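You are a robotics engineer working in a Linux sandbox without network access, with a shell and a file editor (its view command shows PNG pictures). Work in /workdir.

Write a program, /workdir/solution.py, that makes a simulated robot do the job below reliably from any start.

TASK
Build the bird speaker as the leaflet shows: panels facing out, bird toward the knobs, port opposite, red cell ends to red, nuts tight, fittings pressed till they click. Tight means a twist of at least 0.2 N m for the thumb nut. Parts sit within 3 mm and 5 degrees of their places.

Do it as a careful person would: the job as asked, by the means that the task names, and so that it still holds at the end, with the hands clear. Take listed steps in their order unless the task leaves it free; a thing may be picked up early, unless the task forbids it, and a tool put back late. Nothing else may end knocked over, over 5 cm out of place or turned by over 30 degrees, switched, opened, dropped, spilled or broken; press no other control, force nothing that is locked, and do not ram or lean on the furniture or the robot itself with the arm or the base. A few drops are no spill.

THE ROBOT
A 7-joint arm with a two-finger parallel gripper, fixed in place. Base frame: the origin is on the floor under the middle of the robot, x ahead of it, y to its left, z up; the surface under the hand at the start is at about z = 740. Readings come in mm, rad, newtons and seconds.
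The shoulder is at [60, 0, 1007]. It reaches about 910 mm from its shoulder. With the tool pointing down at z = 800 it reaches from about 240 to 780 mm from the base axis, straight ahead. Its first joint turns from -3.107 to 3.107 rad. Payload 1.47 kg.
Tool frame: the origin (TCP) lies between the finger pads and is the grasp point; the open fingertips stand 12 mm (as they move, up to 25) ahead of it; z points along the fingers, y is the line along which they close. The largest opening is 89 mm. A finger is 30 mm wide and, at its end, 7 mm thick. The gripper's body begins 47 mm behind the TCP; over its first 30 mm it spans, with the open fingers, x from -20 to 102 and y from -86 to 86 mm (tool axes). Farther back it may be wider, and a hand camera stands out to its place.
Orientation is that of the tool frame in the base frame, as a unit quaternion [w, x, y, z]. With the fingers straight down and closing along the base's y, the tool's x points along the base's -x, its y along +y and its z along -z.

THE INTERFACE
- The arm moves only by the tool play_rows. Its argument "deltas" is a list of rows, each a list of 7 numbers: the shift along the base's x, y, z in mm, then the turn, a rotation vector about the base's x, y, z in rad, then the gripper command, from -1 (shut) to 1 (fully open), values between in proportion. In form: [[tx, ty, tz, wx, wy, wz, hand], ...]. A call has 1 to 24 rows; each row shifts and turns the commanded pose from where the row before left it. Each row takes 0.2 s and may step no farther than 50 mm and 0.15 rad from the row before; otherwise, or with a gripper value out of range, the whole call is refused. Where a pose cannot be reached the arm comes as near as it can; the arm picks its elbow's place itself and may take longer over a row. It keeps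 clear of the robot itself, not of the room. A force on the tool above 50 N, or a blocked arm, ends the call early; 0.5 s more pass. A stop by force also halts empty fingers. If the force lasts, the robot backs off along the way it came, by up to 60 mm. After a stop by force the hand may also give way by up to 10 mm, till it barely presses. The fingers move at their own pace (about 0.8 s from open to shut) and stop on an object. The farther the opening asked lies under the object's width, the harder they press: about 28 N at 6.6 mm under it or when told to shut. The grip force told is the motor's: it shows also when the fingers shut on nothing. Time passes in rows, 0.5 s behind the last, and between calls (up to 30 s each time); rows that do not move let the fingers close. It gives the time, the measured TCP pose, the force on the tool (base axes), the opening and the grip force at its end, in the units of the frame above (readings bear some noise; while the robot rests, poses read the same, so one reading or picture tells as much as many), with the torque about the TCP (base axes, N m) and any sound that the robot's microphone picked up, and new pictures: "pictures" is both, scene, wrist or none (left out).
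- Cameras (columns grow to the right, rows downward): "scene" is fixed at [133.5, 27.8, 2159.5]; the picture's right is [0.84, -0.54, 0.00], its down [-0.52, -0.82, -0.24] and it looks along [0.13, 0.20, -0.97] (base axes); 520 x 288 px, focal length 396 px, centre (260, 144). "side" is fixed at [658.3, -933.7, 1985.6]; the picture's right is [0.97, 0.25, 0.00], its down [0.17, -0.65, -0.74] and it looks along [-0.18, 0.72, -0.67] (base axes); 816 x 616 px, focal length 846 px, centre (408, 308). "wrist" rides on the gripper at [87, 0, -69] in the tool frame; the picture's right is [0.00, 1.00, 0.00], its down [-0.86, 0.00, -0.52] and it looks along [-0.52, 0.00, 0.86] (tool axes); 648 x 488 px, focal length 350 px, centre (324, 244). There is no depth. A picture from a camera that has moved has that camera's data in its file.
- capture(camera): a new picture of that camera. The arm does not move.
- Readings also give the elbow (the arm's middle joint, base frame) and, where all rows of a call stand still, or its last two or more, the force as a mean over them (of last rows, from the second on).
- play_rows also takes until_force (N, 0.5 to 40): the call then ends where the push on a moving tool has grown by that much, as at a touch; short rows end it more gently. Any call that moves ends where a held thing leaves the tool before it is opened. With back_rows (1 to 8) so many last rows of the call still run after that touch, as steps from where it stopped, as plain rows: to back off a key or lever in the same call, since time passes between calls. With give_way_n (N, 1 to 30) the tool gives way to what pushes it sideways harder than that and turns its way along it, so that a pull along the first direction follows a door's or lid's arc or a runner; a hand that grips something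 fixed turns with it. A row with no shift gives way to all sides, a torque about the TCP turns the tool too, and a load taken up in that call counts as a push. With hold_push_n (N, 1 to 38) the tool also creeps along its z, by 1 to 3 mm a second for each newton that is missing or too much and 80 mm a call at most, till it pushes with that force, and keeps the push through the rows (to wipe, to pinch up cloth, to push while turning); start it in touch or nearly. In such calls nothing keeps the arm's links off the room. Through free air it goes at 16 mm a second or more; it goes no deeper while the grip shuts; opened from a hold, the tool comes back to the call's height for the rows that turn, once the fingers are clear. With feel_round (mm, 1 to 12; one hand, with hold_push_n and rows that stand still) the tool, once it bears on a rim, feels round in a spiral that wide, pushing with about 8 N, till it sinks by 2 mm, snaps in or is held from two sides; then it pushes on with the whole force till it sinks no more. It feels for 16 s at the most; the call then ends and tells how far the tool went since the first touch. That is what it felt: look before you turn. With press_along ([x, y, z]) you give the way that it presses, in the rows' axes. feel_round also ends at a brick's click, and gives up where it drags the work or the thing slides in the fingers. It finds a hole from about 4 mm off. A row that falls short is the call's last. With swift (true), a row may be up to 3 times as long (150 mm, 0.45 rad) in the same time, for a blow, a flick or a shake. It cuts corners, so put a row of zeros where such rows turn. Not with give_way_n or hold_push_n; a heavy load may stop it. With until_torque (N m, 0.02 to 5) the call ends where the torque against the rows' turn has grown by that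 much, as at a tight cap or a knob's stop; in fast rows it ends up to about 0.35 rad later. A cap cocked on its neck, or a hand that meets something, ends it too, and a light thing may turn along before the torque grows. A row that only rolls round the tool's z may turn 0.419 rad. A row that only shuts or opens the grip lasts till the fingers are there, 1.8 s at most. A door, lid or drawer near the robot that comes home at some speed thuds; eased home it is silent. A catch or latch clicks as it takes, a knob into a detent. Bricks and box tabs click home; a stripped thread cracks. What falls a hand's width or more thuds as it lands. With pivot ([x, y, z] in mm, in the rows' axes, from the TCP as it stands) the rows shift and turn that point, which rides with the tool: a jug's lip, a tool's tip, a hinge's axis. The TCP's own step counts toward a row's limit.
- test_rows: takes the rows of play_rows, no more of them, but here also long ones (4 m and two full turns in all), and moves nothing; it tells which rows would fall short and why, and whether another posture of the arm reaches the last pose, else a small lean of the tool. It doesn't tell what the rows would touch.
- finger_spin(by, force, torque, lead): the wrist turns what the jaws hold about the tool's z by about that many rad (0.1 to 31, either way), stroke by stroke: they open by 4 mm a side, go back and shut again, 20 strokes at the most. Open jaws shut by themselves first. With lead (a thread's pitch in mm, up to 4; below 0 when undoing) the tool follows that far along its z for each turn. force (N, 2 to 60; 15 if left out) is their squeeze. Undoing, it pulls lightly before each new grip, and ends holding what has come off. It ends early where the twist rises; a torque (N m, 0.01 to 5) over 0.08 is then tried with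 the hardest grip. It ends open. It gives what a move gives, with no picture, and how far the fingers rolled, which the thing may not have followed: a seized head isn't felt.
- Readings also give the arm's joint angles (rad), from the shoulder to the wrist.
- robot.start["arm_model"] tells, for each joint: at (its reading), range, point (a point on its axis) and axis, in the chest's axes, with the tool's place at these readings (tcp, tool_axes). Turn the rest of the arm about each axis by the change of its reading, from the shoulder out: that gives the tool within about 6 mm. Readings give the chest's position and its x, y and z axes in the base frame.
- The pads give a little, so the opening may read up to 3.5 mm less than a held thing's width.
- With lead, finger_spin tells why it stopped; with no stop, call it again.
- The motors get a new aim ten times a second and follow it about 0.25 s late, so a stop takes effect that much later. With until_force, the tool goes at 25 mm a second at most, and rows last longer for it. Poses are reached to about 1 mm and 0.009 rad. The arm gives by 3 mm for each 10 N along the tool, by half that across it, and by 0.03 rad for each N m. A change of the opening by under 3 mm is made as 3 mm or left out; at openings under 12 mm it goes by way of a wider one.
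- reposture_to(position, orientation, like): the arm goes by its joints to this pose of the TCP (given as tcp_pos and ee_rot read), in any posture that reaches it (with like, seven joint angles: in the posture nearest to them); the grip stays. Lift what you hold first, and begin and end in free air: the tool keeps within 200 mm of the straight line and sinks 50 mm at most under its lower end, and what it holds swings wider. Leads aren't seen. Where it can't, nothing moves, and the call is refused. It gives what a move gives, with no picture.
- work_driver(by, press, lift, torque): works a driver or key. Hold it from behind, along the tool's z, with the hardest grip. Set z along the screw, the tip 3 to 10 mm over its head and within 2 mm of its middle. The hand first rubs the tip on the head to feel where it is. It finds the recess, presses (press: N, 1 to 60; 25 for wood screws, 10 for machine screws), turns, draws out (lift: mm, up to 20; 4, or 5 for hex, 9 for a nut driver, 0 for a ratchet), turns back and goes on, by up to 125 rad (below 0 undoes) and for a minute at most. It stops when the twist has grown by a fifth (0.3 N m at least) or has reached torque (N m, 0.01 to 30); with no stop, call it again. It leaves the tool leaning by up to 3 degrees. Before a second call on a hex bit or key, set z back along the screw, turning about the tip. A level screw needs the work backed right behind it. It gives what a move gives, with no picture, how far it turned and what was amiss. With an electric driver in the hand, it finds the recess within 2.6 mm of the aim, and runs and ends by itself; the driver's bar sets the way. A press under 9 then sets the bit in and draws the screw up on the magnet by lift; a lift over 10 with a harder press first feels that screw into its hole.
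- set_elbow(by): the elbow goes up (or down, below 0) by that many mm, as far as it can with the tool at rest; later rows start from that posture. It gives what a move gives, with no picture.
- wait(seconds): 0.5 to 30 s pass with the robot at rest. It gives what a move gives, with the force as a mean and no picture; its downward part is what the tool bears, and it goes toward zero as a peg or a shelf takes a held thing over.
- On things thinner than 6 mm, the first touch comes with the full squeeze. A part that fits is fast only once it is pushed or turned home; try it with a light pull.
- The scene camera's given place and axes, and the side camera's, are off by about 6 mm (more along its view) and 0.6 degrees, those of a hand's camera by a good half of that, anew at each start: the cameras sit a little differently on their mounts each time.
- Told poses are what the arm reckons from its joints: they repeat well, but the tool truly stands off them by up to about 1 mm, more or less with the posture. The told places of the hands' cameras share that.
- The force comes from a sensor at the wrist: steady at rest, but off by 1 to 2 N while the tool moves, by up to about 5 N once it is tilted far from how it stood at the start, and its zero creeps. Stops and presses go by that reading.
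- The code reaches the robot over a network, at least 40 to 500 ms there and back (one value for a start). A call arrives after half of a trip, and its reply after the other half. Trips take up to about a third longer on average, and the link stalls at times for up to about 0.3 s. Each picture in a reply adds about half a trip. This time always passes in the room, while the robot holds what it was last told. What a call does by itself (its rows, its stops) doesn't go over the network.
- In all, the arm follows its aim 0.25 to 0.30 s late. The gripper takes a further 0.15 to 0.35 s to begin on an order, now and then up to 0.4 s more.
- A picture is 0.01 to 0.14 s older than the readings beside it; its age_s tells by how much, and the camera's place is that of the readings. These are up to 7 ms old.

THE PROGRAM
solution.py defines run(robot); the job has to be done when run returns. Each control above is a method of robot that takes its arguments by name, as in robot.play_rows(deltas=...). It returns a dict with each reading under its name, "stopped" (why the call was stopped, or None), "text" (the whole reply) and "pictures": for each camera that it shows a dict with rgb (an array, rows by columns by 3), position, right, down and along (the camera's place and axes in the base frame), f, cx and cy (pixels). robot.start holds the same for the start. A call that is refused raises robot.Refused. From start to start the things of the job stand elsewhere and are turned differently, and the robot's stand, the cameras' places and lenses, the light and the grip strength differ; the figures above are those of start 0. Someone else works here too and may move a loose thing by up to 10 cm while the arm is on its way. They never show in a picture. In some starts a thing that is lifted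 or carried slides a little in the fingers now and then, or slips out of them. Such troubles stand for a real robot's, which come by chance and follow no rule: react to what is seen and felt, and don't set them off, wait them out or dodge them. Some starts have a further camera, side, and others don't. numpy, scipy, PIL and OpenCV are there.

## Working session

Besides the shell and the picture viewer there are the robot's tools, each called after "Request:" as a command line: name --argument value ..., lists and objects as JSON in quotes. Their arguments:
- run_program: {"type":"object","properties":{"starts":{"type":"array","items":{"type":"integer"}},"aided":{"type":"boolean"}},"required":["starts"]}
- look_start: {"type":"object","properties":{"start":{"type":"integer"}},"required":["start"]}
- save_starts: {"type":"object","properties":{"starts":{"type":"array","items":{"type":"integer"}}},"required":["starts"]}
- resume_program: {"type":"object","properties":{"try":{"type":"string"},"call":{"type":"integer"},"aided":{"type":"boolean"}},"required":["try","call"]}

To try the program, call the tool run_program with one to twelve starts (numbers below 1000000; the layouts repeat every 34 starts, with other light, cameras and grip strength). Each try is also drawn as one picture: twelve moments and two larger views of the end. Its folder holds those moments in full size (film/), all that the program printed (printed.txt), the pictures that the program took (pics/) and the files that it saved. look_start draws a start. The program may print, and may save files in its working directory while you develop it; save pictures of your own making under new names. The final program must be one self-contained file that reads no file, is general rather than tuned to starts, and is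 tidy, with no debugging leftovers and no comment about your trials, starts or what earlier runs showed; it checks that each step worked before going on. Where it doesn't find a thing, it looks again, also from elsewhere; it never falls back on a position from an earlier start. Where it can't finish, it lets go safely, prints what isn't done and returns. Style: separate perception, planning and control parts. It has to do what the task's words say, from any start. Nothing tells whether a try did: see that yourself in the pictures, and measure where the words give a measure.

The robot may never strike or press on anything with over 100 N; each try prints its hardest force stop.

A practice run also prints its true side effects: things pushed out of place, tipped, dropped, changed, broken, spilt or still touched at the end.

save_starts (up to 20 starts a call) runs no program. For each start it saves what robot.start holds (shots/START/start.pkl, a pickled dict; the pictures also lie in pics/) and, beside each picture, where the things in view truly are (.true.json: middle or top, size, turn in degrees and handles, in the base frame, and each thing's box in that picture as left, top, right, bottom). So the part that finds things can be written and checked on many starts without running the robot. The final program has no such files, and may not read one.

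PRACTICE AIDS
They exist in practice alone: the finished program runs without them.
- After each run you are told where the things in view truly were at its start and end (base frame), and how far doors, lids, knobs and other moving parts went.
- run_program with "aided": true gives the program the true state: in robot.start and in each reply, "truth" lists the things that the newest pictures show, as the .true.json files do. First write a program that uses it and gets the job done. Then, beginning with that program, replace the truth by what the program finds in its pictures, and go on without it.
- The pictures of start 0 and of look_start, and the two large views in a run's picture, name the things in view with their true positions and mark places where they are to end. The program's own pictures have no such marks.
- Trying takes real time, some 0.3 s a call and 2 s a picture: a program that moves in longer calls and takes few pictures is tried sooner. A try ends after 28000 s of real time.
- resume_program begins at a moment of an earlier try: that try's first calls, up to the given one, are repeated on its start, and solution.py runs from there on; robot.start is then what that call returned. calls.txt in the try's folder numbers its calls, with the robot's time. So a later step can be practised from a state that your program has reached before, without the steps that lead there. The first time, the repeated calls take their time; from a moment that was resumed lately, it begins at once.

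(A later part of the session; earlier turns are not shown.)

```bash
cd /workdir && cat src/e_scene.py src/f_plan.py
```

```text
# =============================================================================
# Perception: what is known of the bench
# =============================================================================

BORNE_OUT = 0.42    # the least merit of a fit that is believed
CLEAR_EDGES = 0.55  # with so much support a part is believed even where shadow or sheen hides its colour


@dataclass(eq=False)
class Thing:
    kind: Kind
    frame: np.ndarray
    face: str = ""
    shape: Shape = None     # with all that is built on it

    def __post_init__(self):
        self.shape = self.shape or self.kind.shape

    @property
    def top(self):
        return carry(self.frame, self.shape.skin)[:, 2].max()


class Scene:
    """The plinth with all that is built on it, the leaflet, the trays and the loose parts."""

    def __init__(self):
        self.bench = 740.0
        self.plinth = None
        self.leaflet = None
        self.trays = []
        self.loose = []
        self.slots = []
        self.to_do = leaflet_steps()

    def build(self, step):
        self.to_do.remove(step)
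        self.plinth.shape = Shape().add(self.plinth.shape, np.eye(4)).add(step.kind.shape, step.seat)

    def obstacles(self, without=None):
        things = (self.plinth, self.leaflet, *self.trays, *self.loose)
        return [(thing.shape, thing.frame) for thing in things if thing and thing is not without]

    def rest(self, kind):
        return flat(0, 0, self.bench + kind.stands)

    def all_of(self, *kinds):
        return [thing for thing in self.loose if thing.kind in kinds]

    def missing(self, kind):
        return sum(step.kind is kind for step in self.to_do) - len(self.all_of(kind))

    def calibrate(self, views):
        """Finds how the camera sits on its mount, and the bench's height, from views round the plinth."""
        for reach in (7, 3, 2):
            self.plinth.frame = fit_mount(views, PLINTH.shape, self.plinth.frame, reach)
        self.bench = self.plinth.frame[2, 3]
        return min(fit_shape([view], PLINTH.shape, self.plinth.frame, [1e-4] * 6, reach=1).support for view in views)

    def read_holders(self, views):
        """Turns each cell's seat so that its red end comes to the holder's red end."""
        reds = [view.likeness("red") for view in views]
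        for step in (step for step in self.to_do if step.kind is CELL):
            seats = twins(SLOT, step.seat)
            shares = [colour_share(views, reds, carry(self.plinth.frame @ seat, HOLDER_END)) for seat in seats]
            note("holder", *shares)
            step.seat = seats[np.argmax(shares)]

    def locate(self, views, kinds, near, radius):
        """Looks anew for all the parts of these kinds that are not known to be elsewhere."""
        before = [thing for thing in self.all_of(*kinds) if norm(thing.frame[:2, 3] - near[:2]) < radius - 15]
        self.loose = [thing for thing in self.loose if thing not in before]
        for kind in kinds:
            count = self.missing(kind)
            for certainty, frame in find(views, kind, self.rest(kind), near, radius, count, self.obstacles()) if count > 0 else ():
                note("found", kind.name, certainty, frame[:3, 3])
                if certainty > (0.2 if kind.guises > 1 else 0.28):
                    self.loose.append(Thing(kind, frame))

    def locate_tray(self, views, parts):
        """Looks for the rim round some parts. The first of them lies square in the tray."""
        places = np.array([part.frame[:2, 3] for part in parts])
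        guess = flat(*(places.min(axis=0) + places.max(axis=0)) / 2, self.bench, yaw_of(parts[0].frame))
        yaws = np.add.outer((0, np.pi / 2), np.linspace(-0.08, 0.08, 9)).ravel()
        others = [(part.shape, part.frame) for part in parts]
        fit = fit_resting(views, TRAY, edge_guesses(views, TRAY.shape, turns(guess, yaws), others, 36)[0], others, 2, 0.02)
        note("tray", fit.support, twist_of(inverse(parts[0].frame) @ fit.frame))
        if fit.support > 0.35:
            self.trays = [tray for tray in self.trays if distance(tray.frame, fit.frame) > 200] + [Thing(TRAY, fit.frame)]

    def follow(self, host, views, load=(), lost=False):
        """Updates the pose of the plinth or of a slot, which may have slid. Tells whether the views confirm it."""
        guess, spread = host.frame, [3, 3, 0.3, 1e-4, 1e-4, 0.02]
        others = around(guess, [*self.obstacles(without=host), *load], 300)
        fit = fit_shape(views, host.shape, guess, spread, others)
        if lost or fit.support < 0.55:
            guess = edge_guesses(views, host.shape, turns(guess, np.linspace(-0.15, 0.15, 15)), others, 16)[0]
            fit = max(fit, fit_shape(views, host.shape, guess, spread, others), key=lambda fit: fit.support)
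        note(host.kind.name, fit.support, twist_of(inverse(host.frame) @ fit.frame))
        if fit.support > 0.45:
            host.frame = shifted(fit.frame, (self.bench + host.kind.stands - fit.frame[2, 3]) * Z)
        return fit.support > 0.45

    def refit(self, thing, views, fitter):
        """Updates a loose part's pose from close views. Tells whether they confirm it."""
        kind = thing.kind
        fit = fitter(views, kind, thing.frame, around(thing.frame, self.obstacles(without=thing), 300))
        note("spot", fit.support, paint_share(views, kind, fit.frame), twist_of(inverse(thing.frame) @ fit.frame))
        show("spot", views, [(kind.shape, fit.frame)])
        if fit.support < CLEAR_EDGES and merit(views, kind, fit) < BORNE_OUT:
            return False
        thing.frame = fit.frame
        return True

    def fit_on_seat(self, views, step):
        """Where a part is that should lie on its seat, or at least over it; None if it isn't there."""
        place, shape, others = self.plinth.frame @ step.seat, step.kind.shape, self.obstacles()
        heights = np.arange(0, step.mouth + 6, 2.0)
        best = heights[np.argmax(edge_share(views, shape, place, others, np.outer(heights, Z)))]
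        fit = max((fit_shape(views, shape, shifted(place, height * Z), [0.4, 0.4, 2, 0.015, 0.015, 0.02], others)
                   for height in {0.0, best}), key=lambda fit: fit.support)
        note("seated", fit.support, paint_share(views, step.kind, fit.frame), twist_of(inverse(place) @ fit.frame))
        show("seated", views, [(shape, fit.frame), (self.plinth.shape, self.plinth.frame)])
        clear = step.kind in CASE and fit.support >= CLEAR_EDGES
        return fit.frame if clear or merit(views, step.kind, fit) >= BORNE_OUT else None


def paint_share(views, kind, frame):
    return min(colour_share(views, [view.likeness(colour) for view in views], carry(frame, points)) for colour, points in kind.paint)


def merit(views, kind, fit):
    """How well edges and colours together bear a fit out."""
    paint = paint_share(views, kind, fit.frame)
    return fit.support * (0.5 + paint) if paint > 0.12 and fit.support > 0.3 else 0.0


def fit_close(views, kind, guess, others):
    """Fits a part that has hardly moved since it was last seen."""
    return fit_resting(views, kind, guess, others, 2, 0.03)


def fit_standing(views, kind, guess, others):
    """Fits a part near the guess. It may have been nudged, or be turned to one of its look-alikes."""
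    fit = fit_resting(views, kind, guess, others, 6, 0.06)
    if kind.guises > 1:
        shares = guise_shares(views, kind, fit.frame, others)
        if shares.max() > shares[0] + 0.05:
            note("guises", shares)
            fit = fit_resting(views, kind, turned(fit.frame, spaced(len(shares))[np.argmax(shares)]), others, 1.0, 0.03)
    for _, frame in find(views, kind, flat(0, 0, guess[2, 3]), guess[:3, 3], 25, others=others):
        afresh = fit_resting(views, kind, frame, others, 1.0, 0.03)
        if merit(views, kind, afresh) > max(merit(views, kind, fit), 0.5 * fit.support) + 0.1:
            note("afresh", merit(views, kind, fit), merit(views, kind, afresh))
            fit = afresh
    return fit


def fit_leaning(views, kind, guess, others):
    """Fits a panel near the guess. It may lean either way in its slot."""
    frames = [upright(guess) @ pose(turn=lean * X) for lean in np.linspace(-SLOT_LEAN, SLOT_LEAN, 15)]
    starts = [guess, *edge_guesses(views, kind.shape, frames, others, 21, 1.0)[:3]]
    return max((fit_close(views, kind, start, others) for start in starts), key=lambda fit: fit.support)


def fit_held(view, kind, held, grip, others):
    """Where a part lies in the hand. It tends to sag; a knock may also shift and turn it between the pads."""
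    down = -view.tool[2, :3]
    pads = view.tool @ pose((0, 0, finger_length(grip.width) - 5), np.arctan2(down[0], down[2]) * Y)
    slides = np.stack(np.meshgrid(np.arange(-10, 10.1, 0.5), 0.0, np.arange(-10, 14.1, 0.5)), -1).reshape(-1, 3)
    angles = np.linspace(-0.3, 0.3, 21)
    frames = [pads @ pose(turn=angle * Y) @ inverse(pads) @ view.tool @ held for angle in angles]
    shifts, expected = slides @ pads[:3, :3].T, len(visible_edges(view, kind.shape, view.tool @ held, others)[0])
    shares = np.array([edge_share([view], kind.shape, frame, others, shifts, expected) for frame in frames])
    oddness = np.add.outer(40 * np.abs(angles), np.abs(slides[:, 0]) + np.maximum(0.15 * slides[:, 2], -slides[:, 2]))
    swing, shift = np.unravel_index(np.argmax(shares - 0.03 * np.log1p(oddness)), shares.shape)
    guess = shifted(frames[swing], shifts[shift])
    fit = fit_shape([view], kind.shape, guess, [0.5, 0.6, 1.0, 0.004, 0.012, 0.004], others, 2.0, inverse(guess) @ pads)
    return Fit(inverse(view.tool) @ fit.frame, fit.support)


# =============================================================================
# Planning: what the arm can reach, where it can pass and how it takes a part
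# =============================================================================

SHOULDER = np.array([60.0, 0.0, 1007.0])
EASY_STRETCH, FULL_STRETCH, FULL_ROLL = 615.0, 641.0, 2.93
HEADROOM = 162.0    # above this height over the bench the way is free
EASY_PLAN = 8.0     # a plan that costs more comes close to an obstacle or to the end of the reach
BRUSH = 1.5         # the hand's shape is drawn so much too large


def wrist_of(tool):
    """The wrist's distance from the shoulder, and the last joint's angle."""
    axis = tool[:3, 2]
    flange = tool[:3, 3] - 247 * axis
    forearm = np.r_[unit(flange[:2] - SHOULDER[:2]), -0.35]
    outward = unit(forearm - axis * (forearm @ axis))
    roll = np.arctan2(-outward @ tool[:3, 1], outward @ tool[:3, 0])
    return norm(flange - 76 * outward - SHOULDER), roll


def strain(tool):
    """How awkward a pose is for the arm; infinite where it is out of reach."""
    stretch, roll = wrist_of(tool)
    if not 180 < stretch < FULL_STRETCH or abs(roll) > FULL_ROLL:
        return np.inf
    return 0.08 * roll ** 2 + 5 * max(0.0, abs(roll) - 2.5) + max(0.0, stretch - 605) / 15


def bearing(frame):
    return np.arctan2(*(frame[1::-1, 3] - SHOULDER[1::-1]))


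def heading_and_lean(tool, roll):
    """Splits a tool's turn into one about the vertical, counted as the last joint does, and a lean."""
    normal = np.cross(-Z, tool[:3, 2])
    lean = unit(normal) * np.arctan2(norm(normal), -tool[2, 2])
    straight = bearing(tool) - roll
    return straight + wrap(yaw_of(pose(turn=-lean) @ tool) - straight), lean


def glide(start, goal, roll, stride):
    """Poses along a straight line that turn the way round which the last joint allows."""
    heading, lean = heading_and_lean(start, roll)
    last_heading, last_lean = heading_and_lean(goal, wrist_of(goal)[1])
    turn = np.hypot(last_heading - heading, norm(last_lean - lean))
    count = int(np.ceil(max(distance(start, goal) / stride, turn / 0.12, 1)))
    return [pose(start[:3, 3] + k * (goal - start)[:3, 3], lean + k * (last_lean - lean))
            @ flat(0, 0, 0, heading + k * (last_heading - heading)) @ DOWNWARD
            for k in np.arange(1, count + 1) / count]


def climb(tool, rise):
    """Poses that go straight up, and in toward the base where the arm's reach ends."""
    poses, inward = [], np.r_[unit(SHOULDER[:2] - tool[:2, 3]), 0]
    count = int(np.ceil(max(rise, 0) / 20))
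    for _ in range(count):
        tool = shifted(tool, rise / count * Z)
        while wrist_of(tool)[0] > FULL_STRETCH + 2:
            tool = shifted(tool, inward)
        poses.append(tool)
    return poses


def lowest(tool, load):
    """The height of the lowest point of the hand and of what it holds."""
    points = [carry(tool, hand_shape(round(FULL_OPENING / 2)).skin)]
    points += [carry(tool @ held, shape.skin) for shape, held in load]
    return np.vstack(points)[:, 2].min()


def gap_between(shape, frame, obstacles, limit=12.0):
    for other, place in obstacles:
        relative = inverse(place) @ frame
        limit = other.least_gap(carry(relative, shape.skin), limit)
        limit = shape.least_gap(carry(inverse(relative), other.skin), limit)
    return limit


def visit_cost(tool, grip, opening, part, obstacles, bench):
    """What it costs to come down to a pose, to open or shut there, and to leave with or without the part."""
    hand, held = hand_shape(round(opening)), inverse(grip.tool)
    if carry(tool, hand_shape(round(grip.width)).skin)[:, 2].min() < bench + 1:
        return np.inf
    obstacles = [(shape, frame) for shape, frame in obstacles if distance(frame, tool) < 480]
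    gap = gap_between(hand, tool, obstacles)
    for above in climb(tool, bench + HEADROOM - lowest(tool, [(part, held)])):
        if gap < -BRUSH:
            break
        gap = gap_between(hand, above, obstacles, gap)
        if norm(above[:2, 3] - tool[:2, 3]) > 0.5:
            free = above[2, 3] > tool[2, 3] + 25
            gap = min(gap, gap_between(part, above @ held, obstacles) - 2 * BRUSH) if free else -np.inf
    return np.inf if gap < -BRUSH else 3 * (1 - gap / 12) ** 2 + 4 * max(0.0, 1 - gap)


def twins(kind, frame):
    """The poses in which a part looks as it does in this one."""
    return [frame @ flat(0, 0, 0, yaw) for yaw in spaced(kind.symmetry or 24)]


@dataclass
class Transfer:
    grip: Grip
    goal: np.ndarray
    cost: float


def plan_transfer(kind, frame, goals, obstacles, bench, grips):
    """The cheapest grip that takes the part from its pose to one of the goals, or None."""
    strains, visits = {}, {}

    def cached(table, tool, work, *details):
        key = tuple(np.round(tool[:3].ravel() + 1e-4, 2))
        if key not in table:
            table[key] = work(tool, *details)
        return table[key]

    options = []
    for grip in grips:
        overlean = max(norm(grip.tipped(frame)[:2, 2]) - SLOT_LEAN + 0.02, 0.0) if grip.tip else 0.0
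        taking = grip.cost + 80 * overlean + strain(grip.taking(frame)) if overlean < 0.13 else np.inf
        if np.isfinite(taking):
            options += [Transfer(grip, goal, taking + cached(strains, goal @ grip.tool, strain)) for goal in goals]
    best = Transfer(None, None, np.inf)
    for option in sorted(options, key=lambda option: option.cost):
        grip = option.grip
        for tool, opening in ((grip.taking(frame), grip.coming), (option.goal @ grip.tool, grip.going)):
            if option.cost < best.cost:
                option.cost += cached(visits, tool, visit_cost, grip, opening, kind.shape, obstacles, bench)
        if option.cost < best.cost:
            best = option
    return best if best.grip else None


def straight(grips):
    """The grips that bear a push."""
    return [grip for grip in grips if norm(grip.tool[:2, 3]) < 5 and grip.tool[2, 2] < -0.95]


def plan_pick(scene, parts, goals, grips, limit=np.inf):
    """Of several like parts, the one that is easiest to take to one of the goals; None if none costs under the limit."""
    plans = [(plan_transfer(part.kind, part.frame, goals, scene.obstacles(without=part), scene.bench, grips), part) for part in parts]
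    return min(((plan.cost, part) for plan, part in plans if plan and plan.cost < limit),
               key=lambda entry: entry[0], default=(None, None))[1]


def plan_goal(scene, kind, grip, held, goals):
    """The goal to which a part is best brought as it lies in the hand, or None."""
    grip = replace(grip, tool=inverse(held))
    costs = [strain(goal @ grip.tool) for goal in goals]
    costs = [cost + visit_cost(goal @ grip.tool, grip, grip.going, kind.shape, scene.obstacles(), scene.bench)
             if np.isfinite(cost) else cost for cost, goal in zip(costs, goals)]
    return goals[np.argmin(costs)] if np.isfinite(min(costs, default=np.inf)) else None


def plan_press(scene, kind, frame):
    """How the fingertips best press on a part in its place."""
    plan = plan_transfer(kind, frame, [frame], scene.obstacles(), scene.bench, kind.presses)
    return plan and plan.grip


def plan_parking(scene, panels, goals):
    """A panel, and an emptied slot from which a straight grip can take it on; or None."""
    for slot in sorted(scene.slots, key=lambda slot: norm(slot.frame[:2, 3] - SHOULDER[:2])):
        seats = [seat for seat in twins(SLOT, np.eye(4))
                 if plan_pick(scene, [Thing(PANEL, slot.frame @ seat)], goals, straight(PANEL.grips), EASY_PLAN)]
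        panel = plan_pick(scene, panels, [slot.frame @ seat for seat in seats], PANEL.grips)
        if panel:
            return panel, slot, seats
    return None


def plan_plinth_place(scene):
    """A place close by at which the arm reaches all the nuts and panels with ease; None if the plinth stands so."""
    tools = [step.seat @ flat(0, 0, step.mouth) @ step.kind.grips[0].tool for step in scene.to_do if step.kind in (NUT, PANEL)]
    start = scene.plinth.frame

    def overreach(frame):
        return max(max(wrist_of(frame @ tool)[0] for tool in tools) - EASY_STRETCH, 0.0)

    if not tools or overreach(start) < 8:
        return None
    options = []
    for way, slant, yaw in itertools.product((20, 30, 40), both_ways(0.4), both_ways(0.12, 0.24, 0.36)):
        toward = bearing(start) + np.pi + slant
        frame = turned(shifted(start, (way * np.cos(toward), way * np.sin(toward), 0)), yaw)
        options.append((overreach(frame) + 0.1 * way + 15 * abs(yaw) + abs(slant), frame))
    others = scene.obstacles(without=scene.plinth)
    room = min(gap_between(scene.plinth.shape, start, others), 8)
    return next((frame for _, frame in sorted(options, key=lambda option: option[0])
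                 if gap_between(scene.plinth.shape, frame, others) >= room), None)


def viewpoint(scene, target, eye, present, load, heading=None):
    """A pose that puts the camera at the eye, or as near as the arm can, with the target well in view."""
    inward = np.r_[unit(SHOULDER[:2] - eye[:2]), 0]
    headings = spaced(24) if heading is None else heading + np.array(both_ways(0.2, 0.4))
    for retreat in np.arange(0, 400, 20):
        place, options = eye + retreat * inward, []
        for yaw, pitch in itertools.product(headings, np.arange(-0.3, 0.95, 0.15)):
            tool = flat(0, 0, 0, yaw) @ DOWNWARD @ pose(turn=pitch * Y)
            tool[:3, 3] = place - carry(tool, CAMERA[:3, 3])
            right, down, along = carry(inverse(tool @ CAMERA), target)
            aside = np.hypot(right / along, down / along + 0.12)
            if along > 0 and aside < 0.3:
                cost = strain(tool) + 4 * aside + abs(pitch) + 0.3 * angle_between(tool, present)
                options.append((cost, tool))
        for cost, tool in sorted(options, key=lambda option: option[0]):
            if (np.isfinite(cost) and lowest(tool, load) > scene.bench + HEADROOM
                    and gap_between(hand_shape(round(FULL_OPENING)), tool, scene.obstacles(), 25) >= 25):
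                return tool
        eye = eye + 5 * Z
    return None
```

```bash
cd /workdir && cat src/g_arm.py src/h_look.py
```

```text
# =============================================================================
# Control: the arm and the gripper
# =============================================================================


class Setback(Exception):
    """Something did not go as planned; the step can be tried again, after a new look at the place."""

    def __init__(self, reason, place=None):
        super().__init__(reason)
        self.place = place


class Arm:
    """Moves the tool between poses, and keeps its newest readings."""

    def __init__(self, robot):
        self.robot = robot
        self.mount = np.eye(4)
        self.offsets = []
        self.hand = 1.0
        self.clicks = 0
        self.tare = np.zeros(3)
        self._read(robot.start)
        self.aim = self.tool

    def _read(self, reply):
        self.reply = reply
        self.opening = reply["width"]
        self.force = np.array(reply["force"]) - self.tare
        self.roll = reply["joint angles"][6]
        self.clicks += "snap" in reply["text"] or "click" in reply["text"]
        picture = (reply.get("pictures") or {}).get("wrist")
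        if picture:
            self.view = View(picture, self.opening, self.mount)
            self.tool = self.view.tool
            self.offsets.append(self.tool[:3, 3] - reply["tcp_pos"])
        else:
            turn = Rotation.from_quat(np.roll(reply["ee_rot"], -1)).as_rotvec()
            self.tool = pose(reply["tcp_pos"] + np.median(self.offsets, axis=0), turn)

    def play(self, poses, **options):
        """Runs through the poses, one to a row. Tells whether it came to their end."""
        poses = list(poses)
        while poses:
            part, poses = poses[:24], poses[24:]
            rows = [[*(b - a)[:3, 3].tolist(), *turn_of(b @ inverse(a)).tolist(), self.hand]
                    for a, b in zip([self.aim] + part, part)]
            self._read(self.robot.play_rows(deltas=rows, **{
                key: value for key, value in options.items() if key != "pictures" or not poses}))
            self.aim = part[-1]
            if self.reply["stopped"] or distance(self.aim, self.tool) > 2.5 + norm(self.force) * 0.35:
                self.aim = self.tool
            if self.reply["stopped"]:
                return False
        return True

    def _rows_through(self, waypoints, stride):
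        poses, start, roll = [], self.aim, self.roll
        for waypoint in waypoints:
            poses += glide(start, waypoint, roll, stride)
            start, roll = waypoint, wrist_of(waypoint)[1]
        return poses

    def move(self, waypoints, stride=40.0, look=False):
        """Goes through free air."""
        poses = self._rows_through(waypoints, stride)
        poses.append(poses[-1] if poses else self.aim)
        if not self.play(poses, **({"pictures": "wrist"} if look else {})):
            raise Setback("the arm was stopped: " + self.reply["stopped"])
        miss = twist_of(inverse(self.aim) @ self.tool)
        self.aim = self.aim @ pose(0.5 * miss[:3], 0.3 * miss[3:])

    def look(self):
        self.play([self.aim], pictures="wrist")
        return self.view

    def feel(self, waypoints, force, stride=5.0, **options):
        """Goes slowly till something pushes back with the force. Tells whether the way was free."""
        return self.play(self._rows_through(waypoints, stride), until_force=float(force), **options)

    def settle(self, goal, point=(0, 0, 0), within=0.3):
        """Brings a point that rides with the tool to its goal; the joints take their aims in steps."""
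        for attempt in range(8):
            self.move([goal], stride=20)
            miss = carry(goal, point) - carry(self.tool, point)
            if norm(miss[:2]) < within + 0.06 * attempt and abs(miss[2]) < 1:
                break
        if norm(miss) > 2.5:
            raise Setback("the arm does not get to its place")

    def zero(self):
        """Takes the present force reading for no force."""
        self.tare = self.tare + self.force
        self.force = np.zeros(3)

    def press(self, force, depth):
        """Pushes straight down, harder and harder, till something clicks or the force or the depth is reached."""
        start, clicks = self.tool, self.clicks
        outward = np.r_[unit(start[:2, 3] - SHOULDER[:2]), 0]
        for _ in range(24):
            goal = force if self.clicks == clicks else 7.0
            if self.force[2] > goal - 1.5 or self.tool[2, 3] < start[2, 3] - depth:
                break
            sideways = (0.6 * (start - self.tool)[:3, 3] + 0.1 * self.force) * (1, 1, 0)
            deeper = np.clip(0.3 * (goal - self.force[2]), 0.5, 1.8)
            if not self.play([shifted(self.aim, sideways - deeper * (Z + 0.3 * outward))] * 2):
                break
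            trace("push", twist_of(self.tool)[:3] - twist_of(start)[:3], self.force, self.clicks)

    def relax(self):
        """Takes the load off the tool, so that it does not spring when it lets go."""
        for _ in range(5):
            if norm(self.force) < 4:
                break
            outward = np.r_[unit(self.tool[:2, 3] - SHOULDER[:2]), 0]
            back = 0.25 * (self.force[2] - 2) * (Z + 0.3 * outward) + 0.12 * self.force * (1, 1, 0)
            self.play([shifted(self.aim, back)] * 2)

    def feel_round(self, radius):
        self.play([self.aim] * 4, hold_push_n=8.0, press_along=[0, 0, -1], feel_round=float(radius))
        self.aim = shifted(self.tool, -self.force * (0.15, 0.15, 0.3))

    def rub(self, radius, turn, point):
        """Slides in a small spiral, out and in again, under a light push."""
        phase = np.arange(1, 25) / 24
        sizes, angles = np.sin(np.pi * phase), 6 * np.pi * phase
        centre = carry(self.aim, point)
        rows = [flat(*(centre + radius * size * np.array([np.cos(angle), np.sin(angle), 0])), turn * size * np.sin(0.7 * angle))
                @ shifted(self.aim, -centre) for size, angle in zip(sizes, angles)]
        self.play(rows, hold_push_n=4.0, press_along=[0, 0, -1])
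        self.aim = shifted(self.tool, -self.force * (0.15, 0.15, 0.3))

    def set_hand(self, opening):
        """The fingers go to this opening during the next move."""
        self.hand = float(np.clip(2 * opening / FULL_OPENING - 1, -1, 1))

    def open_to(self, opening):
        self.set_hand(opening)
        self.play([self.aim] * 2)

    def straighten_elbow(self):
        """Takes the posture with the elbow upright, from which the wrist turns equally far both ways."""
        turn = np.roll(Rotation.from_matrix(self.tool[:3, :3]).as_quat(), 1)
        like = [float(bearing(self.tool)), -0.3, 0, 2.1, 0, 1.35, float(wrist_of(self.tool)[1])]
        try:
            self._read(self.robot.reposture_to(position=list(self.reply["tcp_pos"]), orientation=turn.tolist(), like=like))
        except self.robot.Refused:
            return
        self.aim = self.tool

    def spin(self, angle, **options):
        """Turns what is between the fingers. Tells how far they rolled, and whether the twist stopped them."""
        self._read(self.robot.finger_spin(by=float(angle), **options))
        self.aim = self.tool
        self.set_hand(self.opening)
        rolled = re.search(r"fingers rolled: (-?[\d.]+)", self.reply["text"])
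        return abs(float(rolled[1])) if rolled else 0.0, "twist" in (self.reply["stopped"] or "")


# =============================================================================
# Control: looking about
# =============================================================================


@dataclass
class Hold:
    part: Thing
    grip: Grip
    held: np.ndarray    # the part's pose in the tool's frame
    tries: int = 0      # how often it has been aimed at its seat


class Lookout:
    """Carries the hand over the bench, and takes the pictures from which the scene is known."""

    def __init__(self, robot):
        self.arm = Arm(robot)
        self.scene = Scene()
        self.hold = None
        self.stock_in_doubt = False

    @property
    def load(self):
        return [(self.hold.part.shape, self.hold.held)] if self.hold else []

    def way_up(self, tool):
        return climb(tool, self.scene.bench + HEADROOM - lowest(tool, self.load))

    def travel(self, goal, look=False):
        """Goes up into free air, across, and down to the goal."""
        arm = self.arm
        if norm((goal - arm.aim)[:2, 3]) < 10 and angle_between(goal, arm.aim) < 0.1:
            arm.move([goal], look=look)
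        else:
            arm.move([*self.way_up(arm.aim), *self.way_up(goal)[::-1], goal], look=look)

    def look_at(self, target, eye, heading=None):
        tool = viewpoint(self.scene, target, eye, self.arm.tool, self.load, heading)
        if tool is None:
            raise Setback("no view of the place can be had")
        self.travel(tool, look=True)
        self.arm.view.carried = self.load
        return self.arm.view

    def overlook(self, direction, radius, height):
        spoke = np.array([np.cos(direction), np.sin(direction), 0])
        foot = SHOULDER * (1, 1, 0) + self.scene.bench * Z
        return self.look_at(foot + radius * spoke, foot + (radius - 70) * spoke + height * Z, heading=direction)

    def look_round(self, place, height, twist=0.0):
        """Views from three sides of a place at this height over the bench."""
        target = np.r_[place[:2], self.scene.bench + height]
        toward = np.arctan2(*(SHOULDER - target)[1::-1]) + twist
        eyes = [target + (130 * np.cos(toward + turn), 130 * np.sin(toward + turn), 300) for turn in (-1.9, 0, 1.9)]
        return [self.look_at(target, eye) for eye in eyes]

    def sweep(self):
        """Views of the bench to both sides of the plinth."""
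        frame = self.scene.plinth.frame
        radius = norm(frame[:2, 3] - SHOULDER[:2]) + 70
        return [self.overlook(bearing(frame) + side, radius, 400) for side in (-0.4, 0.4)]

    def find_plinth(self):
        """Looks from high up, in one direction after the other. Gives the view that shows the plinth."""
        scene = self.scene
        first = bearing(scene.plinth.frame if scene.plinth else self.arm.tool)
        for turn in (0, 0.4, -0.4, 0.9, -0.9, 1.5, -1.5):
            view = self.overlook(first + turn, 570, 520)
            middle = SHOULDER + 570 * np.array([np.cos(first + turn), np.sin(first + turn), 0])
            shape = scene.plinth.shape if scene.plinth else PLINTH.shape
            for certainty, frame in find([view], replace(PLINTH, shape=shape), scene.rest(PLINTH), middle, 400):
                note("plinth found", certainty, frame[:3, 3])
                if certainty > 0.15:
                    scene.plinth = scene.plinth or Thing(PLINTH, frame)
                    scene.plinth.frame = frame
                    return view
        raise Setback("the plinth is not to be seen")

    def calibrate(self, wide):
        scene, views = self.scene, [wide]
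        centre, middle = scene.plinth.frame[:3, 3], bearing(scene.plinth.frame)
        for turn, height, pitch in ((2.2, 200, 0), (0.8, 270, 0.35), (-0.8, 210, -0.2), (-2.2, 270, 0.2)):
            tool = flat(*centre[:2], scene.bench + height, middle + turn) @ DOWNWARD
            self.travel(tool @ pose((0, 0, height - 40), pitch * Y) @ pose((0, 0, 40 - height)), look=True)
            views.append(self.arm.view)
        support = scene.calibrate(views)
        note("calibration", support, twist_of(self.arm.mount), scene.bench)
        if support < 0.4:
            self.arm.mount[:] = np.eye(4)
            raise Setback("the views of the plinth disagree")
        scene.read_holders(views[1:])

    def survey(self):
        arm, scene = self.arm, self.scene
        arm.move(climb(arm.aim, scene.bench + 350 - arm.aim[2, 3]))
        arm.move([flat(340, 290, scene.bench + 360, 0.8) @ DOWNWARD])
        arm.straighten_elbow()
        views = [self.find_plinth()]
        self.calibrate(views[0])
        views += self.sweep()
        centre = scene.plinth.frame[:3, 3]
        for _, frame in find(views, LEAFLET, scene.rest(LEAFLET), centre, 400):
            scene.leaflet = Thing(LEAFLET, frame)
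        for kinds, height in ((FITTINGS, 20), (CASE, 60)):
            scene.locate(views, [kind for kind in kinds if kind is not CARD], centre, 520)
            if not scene.all_of(*kinds):
                raise Setback("a tray is not to be seen")
            places = np.array([thing.frame[:2, 3] for thing in scene.all_of(*kinds)])
            middle = np.mean(np.percentile(places, (15, 85), axis=0), axis=0)
            scene.loose = [thing for thing in scene.loose if thing.kind not in kinds]
            close = self.look_round(middle, height)
            scene.locate(close, kinds, middle, 280)
            if scene.all_of(kinds[0]):
                scene.locate_tray(close, scene.all_of(*kinds))
        self.take_stock()
        show("survey", views, scene.obstacles(), False)

    def inspect(self, place, twist=0.0):
        self.scene.locate(self.look_round(place, 35, twist), PARTS, place, 160)

    def take_stock(self):
        """Looks for the parts that are not accounted for: over the whole bench, then closely where they may be."""
        scene, self.stock_in_doubt = self.scene, False
        for twist in (0.5, -0.5):
            lacking = [kind for kind in PARTS if scene.missing(kind) > 0]
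            note("lacking", [kind.name for kind in lacking])
            if not lacking:
                return
            frame = scene.plinth.frame
            views = [self.overlook(bearing(frame) + side + 0.2 * twist, radius, 380)
                     for side, radius in ((-0.7, 560), (-0.3, 720), (0, 450), (0.3, 720), (0.7, 560))]
            for kind in lacking:
                hints = find(views, kind, scene.rest(kind), frame[:3, 3], 600, scene.missing(kind) + 1, scene.obstacles())
                for certainty, hint in hints:
                    note("hint", kind.name, certainty, hint[:3, 3])
                    if scene.missing(kind) > 0:
                        self.inspect(hint[:3, 3], twist)

    def find_slot(self, slot):
        view = self.look_at(slot.frame[:3, 3], carry(slot.frame, (0, -40, 260)))
        if not self.scene.follow(slot, [view], lost=True):
            self.scene.slots.remove(slot)
            raise Setback("the emptied slot is not to be seen")

    def face_panel(self, panel, side=0):
        """Looks at the near or the far side of a panel, where its lean shows."""
        turn = sorted(spaced(2), key=lambda turn: turned(panel.frame, turn)[:2, 1] @ (SHOULDER - panel.frame[:3, 3])[:2])[side]
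        front = turned(upright(panel.frame), turn)
        view = self.look_at(carry(front, (0, 0, 55)), carry(front, (0, -170, 260)))
        if not panel.face:
            panel.frame = panel.frame @ flat(0, 0, 0, turn)
        if not self.scene.refit(panel, [view], fit_leaning):
            raise Setback("a panel is not where it was seen", front[:3, 3])
        return view

    def name_panels(self):
        """Reads each panel's relief, from the side that faces the robot first."""
        for panel in (panel for panel in self.scene.all_of(PANEL) if not panel.face):
            readings = []
            for side in (0, 1):
                readings.append((*read_panel(self.face_panel(panel, side), panel.frame), panel.frame))
                if readings[-1][0] > PLAIN_BACK:
                    break
            _, panel.face, panel.frame = max(readings, key=lambda reading: reading[0])
```

```bash
cd /workdir && cat src/i_job.py dev/wrap.py dev/build.py
```

```text
# =============================================================================
# Control: the job
# =============================================================================

NUT_TWIST = 0.3     # N m; tight is 0.2
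FIRM_PUSH = 43.0    # N
SEATED = 3.5        # mm; a part that seems higher over its seat is not down
TRIES = 8


@dataclass
class Target:
    host: Thing         # the plinth, or None for a place in the base frame
    seat: np.ndarray
    mouth: float
    catch: float = 0.0

    @property
    def frame(self):
        return self.host.frame @ self.seat if self.host else self.seat


class Builder(Lookout):
    """Takes the parts one by one and puts them in their places."""

    def __init__(self, robot):
        super().__init__(robot)
        self.spoilt = []    # grips that met an obstacle in this step
        self.fast_at = 0    # the count of clicks and tight stops when the part was taken

    @property
    def fast(self):
        return self.arm.clicks > self.fast_at

    def spot(self, part, grip):
        """Looks at a part from just above it. Tells whether it lies as was thought."""
        arm, before = self.arm, part.frame
        tool = grip.taking(part.frame)
        arm.set_hand(grip.coming)
        self.travel(climb(tool, part.top + 25 - lowest(tool, []))[-1], look=True)
        if not self.scene.refit(part, [arm.view], fit_close if part.kind is PANEL else fit_standing):
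            raise Setback(f"the {part.kind.name} is not where it was seen", before[:3, 3])
        return distance(part.frame, before) < 6 and angle_between(part.frame, before) < 0.15

    def grasp(self, part, grip):
        """Comes down round a part and shuts the fingers. Gives the part's pose in the hand."""
        arm = self.arm
        tool = grip.taking(part.frame)
        arm.settle(climb(tool, part.top + 3 - lowest(tool, []))[-1], within=0.8)
        arm.zero()
        if arm.feel([tool], 6, stride=3):
            arm.settle(tool, within=0.7)
        elif arm.tool[2, 3] > tool[2, 3] + 2.5:
            self.spoilt.append(grip)
            raise Setback(f"something is in the way of the {part.kind.name}", part.frame[:3, 3])
        arm.open_to(0)
        error = twist_of(inverse(tool) @ arm.tool)
        note("grip", arm.opening, arm.reply["grip_force"], arm.force, error)
        if abs(arm.opening - grip.width) > 1.3:
            arm.open_to(grip.coming)
            raise Setback(f"the fingers missed the {part.kind.name}", part.frame[:3, 3])
        return pose((-error[0], 0, -error[2]), (0, -error[4], 0)) @ inverse(grip.tool)

    def fetch(self, part, goals, grips):
        """Takes a part so that it can be brought to one of the goals; gives that goal."""
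        arm, scene = self.arm, self.scene
        if part.kind is PANEL:
            self.face_panel(part)
        for _ in range(3):
            plan = plan_transfer(part.kind, part.frame, goals, scene.obstacles(without=part), scene.bench, grips)
            if plan is None:
                raise Setback(f"no grip takes the {part.kind.name} to its place", part.frame[:3, 3])
            note("plan", plan.cost, plan.grip.cost, plan.grip.tip, np.arccos(-plan.grip.tool[2, 2]))
            if self.spot(part, plan.grip):
                break
        self.hold = Hold(part, plan.grip, self.grasp(part, plan.grip))
        scene.loose.remove(part)
        if part.kind is PANEL:
            scene.slots.append(Thing(SLOT, upright(part.frame)))
        arm.feel([shifted(arm.aim, 15 * Z)], 25)
        self.fast_at = arm.clicks
        self.check_hold()
        return plan.goal

    def holds(self):
        return self.arm.opening > self.hold.grip.width - 1.2

    def check_hold(self):
        if not self.holds():
            raise Setback(f"the {self.hold.part.kind.name} has left the fingers")

    def measure(self, others=()):
        """Measures in the newest picture where the part lies in the hand. Tells whether it shows there."""
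        hold = self.hold
        self.check_hold()
        fit = fit_held(self.arm.view, hold.part.kind, hold.held, hold.grip, others)
        note("held", fit.support, twist_of(fit.frame @ hold.grip.tool))
        if fit.support > 0.35:
            hold.held = fit.frame
        return fit.support > 0.35

    def sight(self, target):
        """Measures in the newest picture where the part lies in the hand, and where its host is."""
        arm, hold = self.arm, self.hold
        measured = self.measure()
        load = [(hold.part.shape, arm.tool @ hold.held)]
        found = not target.host or self.scene.follow(target.host, [arm.view], load)
        show("sight", [arm.view], [*load, *([(target.host.shape, target.host.frame)] if target.host else [])], False)
        if not measured:
            raise Setback(f"the {hold.part.kind.name} lies oddly in the hand")
        if not found:
            raise Setback("the plinth is not where it was seen")
        slide = hold.held @ hold.grip.tool
        if norm(slide[:3, 3]) > 3 or norm(turn_of(slide)) > 0.05:
            if plan_goal(self.scene, hold.part.kind, hold.grip, hold.held, [target.frame]) is None:
                raise Setback(f"the {hold.part.kind.name} has slid too far in the fingers")

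    def over(self, target, height):
        """The tool's pose with the part at that height above its seat."""
        return shifted(target.frame, height * Z) @ inverse(self.hold.held)

    def height_over(self, target):
        return (self.arm.tool @ self.hold.held)[2, 3] - target.frame[2, 3]

    def aim_at(self, target):
        """Brings the part just over the mouth of its seat. The last stretch is felt, as the part may have sagged."""
        arm = self.arm
        tool = self.over(target, target.mouth + 4)
        self.travel([tool, *self.way_up(tool)][-1], look=True)
        self.sight(target)
        for _ in range(3):
            self.travel(climb(self.over(target, target.mouth + 4), 10)[-1], look=True)
            self.sight(target)
            arm.zero()
            if arm.feel([self.over(target, target.mouth + 2)], 4, stride=3):
                arm.settle(self.over(target, target.mouth + 1.5), self.hold.held[:3, 3])
                state(self, "aimed", target)
                return
            state(self, "early", target)
        raise Setback(f"something is in the {self.hold.part.kind.name}'s way")

    def sink(self, target):
        """Goes down till the part bears on something; slowly at first and at last."""
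        arm, height = self.arm, self.height_over(target)
        levels = [level for count, level in enumerate(np.arange(height - 1.5, -3.1, -1.5)) if count < 4 or level < 12 or count % 3 == 0]
        arm.play([shifted(arm.aim, (level - height) * Z) for level in levels], until_force=5.0)
        state(self, "down", target)
        self.check_hold()
        return self.height_over(target)

    def insert(self, target):
        """Lowers the part into what guides it, and feels about where it catches on an edge."""
        arm, hold, kind = self.arm, self.hold, self.hold.part.kind
        inside = max(target.catch, 1.5)
        for attempt in range(4):
            height = self.sink(target)
            if kind.snug or inside < height < target.mouth - 15:
                arm.press(kind.snug or 10, height)
                state(self, "press", target)
                arm.relax()
            if self.fast:
                return
            if kind is CARD or self.height_over(target) > inside:
                arm.look()
                self.measure(around(target.frame, self.scene.obstacles(), 200))
                show("stuck", [arm.view], [(kind.shape, arm.tool @ hold.held)])
                state(self, "measured", target)
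            height = self.height_over(target)
            if height < inside:
                return
            if attempt == 3 or kind is PANEL and height > target.mouth - 15 and hold.tries < 2:
                break
            if height > target.mouth - 3 and attempt == 1:
                arm.feel_round(2.5)
            else:
                arm.rub(1.0 + 0.3 * attempt, 0.015 + 0.005 * attempt, hold.held[:3, 3])
            state(self, "round", target)
            arm.relax()
        raise Setback(f"the {kind.name} does not go in")

    def press_home(self, target):
        """Presses the part onto its seat, till it clicks or the fingers begin to slide on it."""
        self.arm.press(30 if target.catch else 8, self.height_over(target) + 1.8)
        state(self, "press", target)
        self.arm.relax()

    def thumb_home(self, kind, frame, height):
        """Presses a fitting home with the fingertips, harder than a grip bears."""
        arm = self.arm
        press = plan_press(self.scene, kind, frame)
        if press is None:
            raise Setback(f"the fingertips cannot get at the {kind.name}")
        tool = frame @ press.tool
        arm.open_to(0)
        self.travel(shifted(tool, (height + 12) * Z))
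        arm.settle(shifted(tool, (height + 4) * Z), within=0.6)
        arm.zero()
        arm.feel([shifted(tool, -2 * Z)], 5, stride=1.5)
        note("thumb touch", press.cost, twist_of(inverse(tool) @ arm.tool), arm.force)
        arm.press(FIRM_PUSH, 8)
        note("thumb press", twist_of(inverse(tool) @ arm.tool), arm.force, arm.clicks)
        arm.relax()
        arm.move(climb(arm.aim, 40), stride=15)

    def screw_on(self, frame, left):
        """Spins a nut down what is left of its thread, till it does not yield to the full twist."""
        arm = self.arm
        for _ in range(8):
            rolled, stopped = arm.spin(31, force=15, torque=NUT_TWIST, lead=THREAD_PITCH)
            note("spin", rolled, stopped, carry(inverse(frame), arm.tool[:3, 3]), arm.opening, arm.reply["stopped"])
            if stopped and rolled < 0.3:
                arm.clicks += 1
                return
            left = max(left - rolled * THREAD_PITCH / (2 * np.pi), 0)
            centre = carry(frame, NUT.grips[0].tool[:3, 3] + (left + 2.5) * Z)
            arm.settle(flat(*centre, yaw_of(arm.tool)) @ DOWNWARD, within=0.5)

    def tighten(self, frame, height):
        """Goes back to a nut that is on its rod, and screws it down."""
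        arm = self.arm
        plan = plan_transfer(NUT, frame, [frame], self.scene.obstacles(), self.scene.bench, NUT.grips)
        if plan is None:
            raise Setback("the fingers cannot get at the nut")
        tool = shifted(frame, (height + 2.5) * Z) @ plan.grip.tool
        arm.set_hand(plan.grip.coming)
        self.travel(shifted(tool, 15 * Z))
        if arm.feel([tool], 6, stride=3):
            self.screw_on(frame, height)
        arm.move(climb(arm.aim, 45), stride=15)

    def let_go(self):
        arm, hold = self.arm, self.hold
        arm.relax()
        arm.open_to(max(hold.grip.going, arm.opening))
        self.hold = None
        arm.move(climb(arm.aim, 45), stride=15, look=True)
        return hold.part

    def set_down(self, frame, mouth):
        """Puts the part down as a loose one."""
        target = Target(None, frame, mouth)
        self.aim_at(target)
        self.insert(target)
        self.press_home(target)
        part = self.let_go()
        part.frame = frame
        self.scene.loose.append(part)
        self.scene.slots = [slot for slot in self.scene.slots if distance(slot.frame, frame) > 30]

    def put_back(self):
        """Puts the part down where it was taken; a panel goes into the nearest slot that will do."""
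        hold, scene = self.hold, self.scene
        if hold.part.kind is not PANEL:
            return self.set_down(hold.part.frame, TRAY_PEGS)
        for slot in sorted(scene.slots, key=lambda slot: norm(slot.frame[:2, 3] - SHOULDER[:2])):
            if plan_goal(scene, PANEL, hold.grip, hold.held, twins(SLOT, slot.frame)) is not None:
                self.find_slot(slot)
                goal = plan_goal(scene, PANEL, hold.grip, hold.held, twins(SLOT, slot.frame))
                if goal is not None:
                    return self.set_down(goal, SLOT_DEPTH)
        raise Setback("no slot takes the panel")

    def draw_plinth_closer(self):
        """Slides the plinth toward the robot, by the card's socket, where a nut would be out of reach."""
        arm, scene, plinth = self.arm, self.scene, self.scene.plinth
        goal = plan_plinth_place(scene)
        if goal is None:
            return
        grip = min(PLINTH.grips, key=lambda grip: grip.cost + strain(plinth.frame @ grip.tool) + strain(goal @ grip.tool))
        arm.set_hand(grip.coming)
        self.travel(self.way_up(plinth.frame @ grip.tool)[-1], look=True)
        if not scene.follow(plinth, [arm.view]):
            raise Setback("the plinth is not where it was seen")
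        self.grasp(plinth, grip)
        arm.feel([goal @ grip.tool], 20, stride=4)
        plinth.frame = flat(*(arm.tool @ inverse(grip.tool))[:2, 3], scene.bench, yaw_of(arm.tool @ inverse(grip.tool)))
        arm.open_to(grip.coming)
        arm.move(self.way_up(arm.aim), stride=15, look=True)
        if not scene.follow(plinth, [arm.view]):
            raise Setback("the plinth is not where it was put")

    def choose(self, step, goals):
        """The part for a step and the grips to take it by. A far panel is first parked in an emptied slot."""
        scene, kind = self.scene, step.kind
        if self.stock_in_doubt or scene.missing(kind) > 0:
            self.take_stock()
        if kind is PANEL:
            self.name_panels()
        parts = [part for part in scene.all_of(kind) if part.face == step.face]
        if not parts:
            raise Setback(f"the {step.name} is not to be seen")
        grips = [grip for grip in kind.grips if grip not in self.spoilt] or kind.grips
        if kind is PANEL:
            part = plan_pick(scene, parts, goals, straight(grips), EASY_PLAN)
            if part:
                return part, straight(grips)
            parking = plan_parking(scene, parts, goals)
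            if parking:
                self.park(*parking)
                return parking[0], straight(grips)
        return plan_pick(scene, parts, goals, grips) or parts[0], grips

    def park(self, panel, slot, seats):
        self.find_slot(slot)
        self.set_down(self.fetch(panel, [slot.frame @ seat for seat in seats], PANEL.grips), SLOT_DEPTH)

    def bring(self, step):
        """Takes a part to its seat, makes it fast as far as the grip allows, and lets go."""
        arm, scene, hold = self.arm, self.scene, self.hold
        goals = twins(step.kind, scene.plinth.frame @ step.seat)
        goal = plan_goal(scene, step.kind, hold.grip, hold.held, goals) if hold and hold.tries != 2 else None
        if goal is None:
            if hold:
                hold.tries += 1
                self.put_back()
            part, grips = self.choose(step, goals)
            goal = self.fetch(part, goals, grips)
        self.hold.tries += 1
        target = Target(scene.plinth, inverse(scene.plinth.frame) @ goal, step.mouth, step.catch)
        self.aim_at(target)
        self.insert(target)
        if step.kind is NUT:
            arm.relax()
            self.screw_on(target.frame, THREAD)
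        elif not self.fast:
            self.press_home(target)
        self.let_go()

    def find_on_seat(self, step, views=None):
        """The pose of the step's part if it lies on its seat or just over it, else None."""
        scene = self.scene
        place = scene.plinth.frame @ step.seat
        views = views or self.look_round(place[:3, 3], height=min(place[2, 3] - scene.bench, 60))
        if not scene.follow(scene.plinth, views, [(step.kind.shape, place)]):
            return None
        return scene.fit_on_seat(views, step)

    def fit(self, step):
        """One try at a step. An earlier try may have left the part in the hand, or on its seat."""
        scene, kind = self.scene, step.kind
        frame = self.find_on_seat(step) if not self.hold and scene.missing(kind) > 0 else None
        limit = step.catch + SEATED
        if frame is None:
            self.bring(step)
            frame = self.find_on_seat(step, [self.arm.view])
            if frame is None or frame[2, 3] > scene.bench + step.seat[2, 3] + limit:
                frame = self.find_on_seat(step)
        place = scene.plinth.frame @ step.seat
        if frame is None:
            raise Setback(f"the {step.name} is not in its place", place[:3, 3])
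        height = max(frame[2, 3] - place[2, 3], 0.0)
        if height > limit:
            scene.loose.append(Thing(kind, frame, step.face))
            raise Setback(f"the {step.name} has not gone down to its seat")
        if step.catch and not self.fast:
            if kind is NUT:
                self.tighten(place, height)
            else:
                self.thumb_home(kind, place, height)
            if not self.fast:
                raise Setback(f"the {step.name} is not fast")
            if self.find_on_seat(step, [self.arm.look()]) is None and self.find_on_seat(step) is None:
                raise Setback(f"the {step.name} has left its place", place[:3, 3])

    def recover(self, setback):
        """Gets the hand into free air, and brings what is known of the bench up to date."""
        arm, scene, place = self.arm, self.scene, setback.place
        arm.relax()
        if self.hold and not self.holds():
            place, self.hold = arm.tool[:3, 3], None
        if self.hold and not arm.feel(self.way_up(arm.aim), 7) and self.holds():
            note("jammed", arm.force)
            self.let_go()
        arm.move(self.way_up(arm.aim), stride=10)
        if not scene.plinth or not scene.loose:
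            return
        if not self.hold:
            arm.set_hand(FULL_OPENING)
        if place is None:
            views = self.look_round(carry(scene.plinth.frame, (0, -20, 0)), 60)
            if not scene.follow(scene.plinth, views):
                self.find_plinth()
        elif not self.hold:
            self.inspect(place)
            self.stock_in_doubt = True

    def persist(self, action, *details):
        """Tries an action till it works. Tells whether it did."""
        self.spoilt, self.fast_at, setback = [], self.arm.clicks, None
        for _ in range(TRIES):
            try:
                if setback:
                    self.recover(setback)
                action(*details)
                return True
            except Setback as error:
                setback = error
                note("SETBACK", error, error.place)
                print(f"Setback: {error}.")
        return False

    def run(self):
        scene = self.scene
        if scene.plinth or (self.persist(self.survey) and self.persist(self.draw_plinth_closer)):
            while scene.to_do:
                step = scene.to_do[0]
                checkpoint(self, step)
                if not self.persist(self.fit, step):
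                    break
                scene.build(step)
        self.arm.move(self.way_up(self.arm.aim))


def run(robot):
    Builder(robot).run()


# ---- development harness ----
import pickle, base64, traceback
np.set_printoptions(suppress=True, linewidth=250, precision=2)
_log = open("log.txt", "w"); _n = [0]; _k = [0]
_KINDS = {k.name: k for k in (PLINTH, LEAFLET, TRAY, SLOT, CELL, CARD, POST, PANEL, BOARD, NUT, SPEAKER, GRILLE, KNOB)}
def _fmt(a):
    if isinstance(a, (float, np.floating)): return "%.2f" % a
    if isinstance(a, np.ndarray) and a.shape == (6,): return "[%.1f %.1f %.1f | %.0f %.0f %.0f]" % (*a[:3], *(1000 * a[3:]))
    return str(a).replace("\n", " ")
def note(*a): print(_n[0], *map(_fmt, a), file=_log, flush=True)
def show(name, views, items, crop=True):
    for view in views:
        s = 2
        im = cv2.resize(view.rgb, None, fx=s, fy=s, interpolation=cv2.INTER_CUBIC)
        for shape, frame in items:
            P, T = visible_edges(view, shape, frame, [o for o in items if o[1] is not frame])
            for u, v in (view.project(carry(frame, P)) + .5) * s - .5: im[int(round(v)):int(round(v)) + 2, int(round(u)):int(round(u)) + 2] = (0, 255, 0)
        _k[0] += 1
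        cv2.imwrite("o_%04d_%03d_%s.jpg" % (view.call, _k[0], name), im[..., ::-1], [1, 85])
_vi = View.__init__
def _vinit(self, picture, opening, mount): _vi(self, picture, opening, mount); self.rgb = picture["rgb"]; self.call = _n[0]
View.__init__ = _vinit
_tr = open("trace.txt", "w")
def trace(*a): print(_n[0], *map(_fmt, a), file=_tr, flush=True)
def state(b, name, target):
    arm = b.arm
    note(name, twist_of(inverse(target.frame) @ arm.tool @ b.hold.held), np.round(arm.force, 1), "c%d" % arm.clicks, "w%.1f" % arm.opening,
         *[line[:60].replace("stopped in row", "row") for line in arm.reply["text"].split("\n") if not re.match(r"(t:|tcp_pos|ee_rot|force|mean force|moment|width|grip_force|joint|elbow|chest|strokes)", line)])
def _state(b):
    th = lambda t: t and dict(kind=t.kind.name, frame=t.frame, face=t.face)
    s = b.scene
    return dict(call=_n[0], mount=b.arm.mount, offsets=b.arm.offsets, hand=b.arm.hand, aim=b.arm.aim, tare=b.arm.tare, bench=s.bench, plinth=th(s.plinth), leaflet=th(s.leaflet),
                loose=[th(t) for t in s.loose], trays=[th(t) for t in s.trays], slots=[th(t) for t in s.slots], built=20 - len(s.to_do))
_states = []
def checkpoint(b, step):
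    _states.append(pickle.loads(pickle.dumps(_state(b)))); pickle.dump(_states, open("states.pkl", "wb"))
    note("=====", 20 - len(b.scene.to_do), step.name, "t", b.arm.reply["t"])
    if 20 - len(b.scene.to_do) >= STOP: raise SystemExit
def _restore(b, st):
    th = lambda d: d and Thing(**dict(d, kind=_KINDS[d["kind"]]))
    s = b.scene; _n[0] = st["call"]
    b.arm.mount[:] = st["mount"]; b.arm.offsets = list(st["offsets"]); b.arm.hand = st["hand"]; b.arm.aim = st["aim"]; b.arm.tare = st.get("tare", np.zeros(3))
    s.bench = st["bench"]; s.plinth = th(st["plinth"]); s.leaflet = th(st["leaflet"])
    for k in ("loose", "trays", "slots"): setattr(s, k, [th(d) for d in st.get(k, [])])
    for step in s.to_do[:st["built"]]: s.build(step)
class _Robot:
    def __init__(self, robot): self._r = robot; self.start = robot.start; self.Refused = robot.Refused; self.calls = open("replies.txt", "w"); self.pics = {}
    def __getattr__(self, name):
        def call(**k):
            _n[0] += 1
            o = getattr(self._r, name)(**k)
            p = (o.get("pictures") or {}).get("wrist")
            if p: self.pics[_n[0]] = o["width"]; pickle.dump(self.pics, open("widths.pkl", "wb"))
            rows = k.pop("deltas", None)
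            print(_n[0], name, k, "" if rows is None else "%d rows %s hand %.2f" % (len(rows), np.sum(rows, 0)[:6], rows[-1][6]), "->", o["text"].replace("\n", " | ")[:900],
                  *([[(t["name"][:9], *t.get("centre", ()), t.get("yaw"), t.get("tilt")) for t in o["truth"]]] if o.get("truth") else []), file=self.calls, flush=True)
            return o
        return call
def run(robot):
    if STATE and not robot.start.get("pictures"): robot.start["pictures"] = robot.capture(camera="wrist")["pictures"]
    b = Builder(_Robot(robot))
    if STATE: _restore(b, pickle.loads(base64.b64decode(STATE)))
    try: b.run()
    except SystemExit: pass
    except Exception: note(traceback.format_exc()); print(traceback.format_exc()[-160:])
    print("built", 20 - len(b.scene.to_do))
import sys,glob,pickle,base64,argparse
a=argparse.ArgumentParser(); a.add_argument('--run'); a.add_argument('--step',type=int); a.add_argument('--stop',type=int,default=99); a.add_argument('--extra'); a=a.parse_args()
s=''.join(open(f).read() for f in sorted(glob.glob('/workdir/src/[a-y]_*.py')))+open('/workdir/dev/wrap.py').read()
st=''
if a.run:
    S=[x for x in pickle.load(open(glob.glob(f'/workdir/runs/{a.run}*/states.pkl')[0],'rb')) if x['built']==a.step][0]
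    st=base64.b64encode(pickle.dumps(S)).decode(); print('resume at call',S['call'])
s+=f'\nSTATE={st!r}\nSTOP={a.stop}\n'
if a.extra: s+=open(a.extra).read()
open('/workdir/solution.py','w').write(s); compile(s,'s','exec')
```

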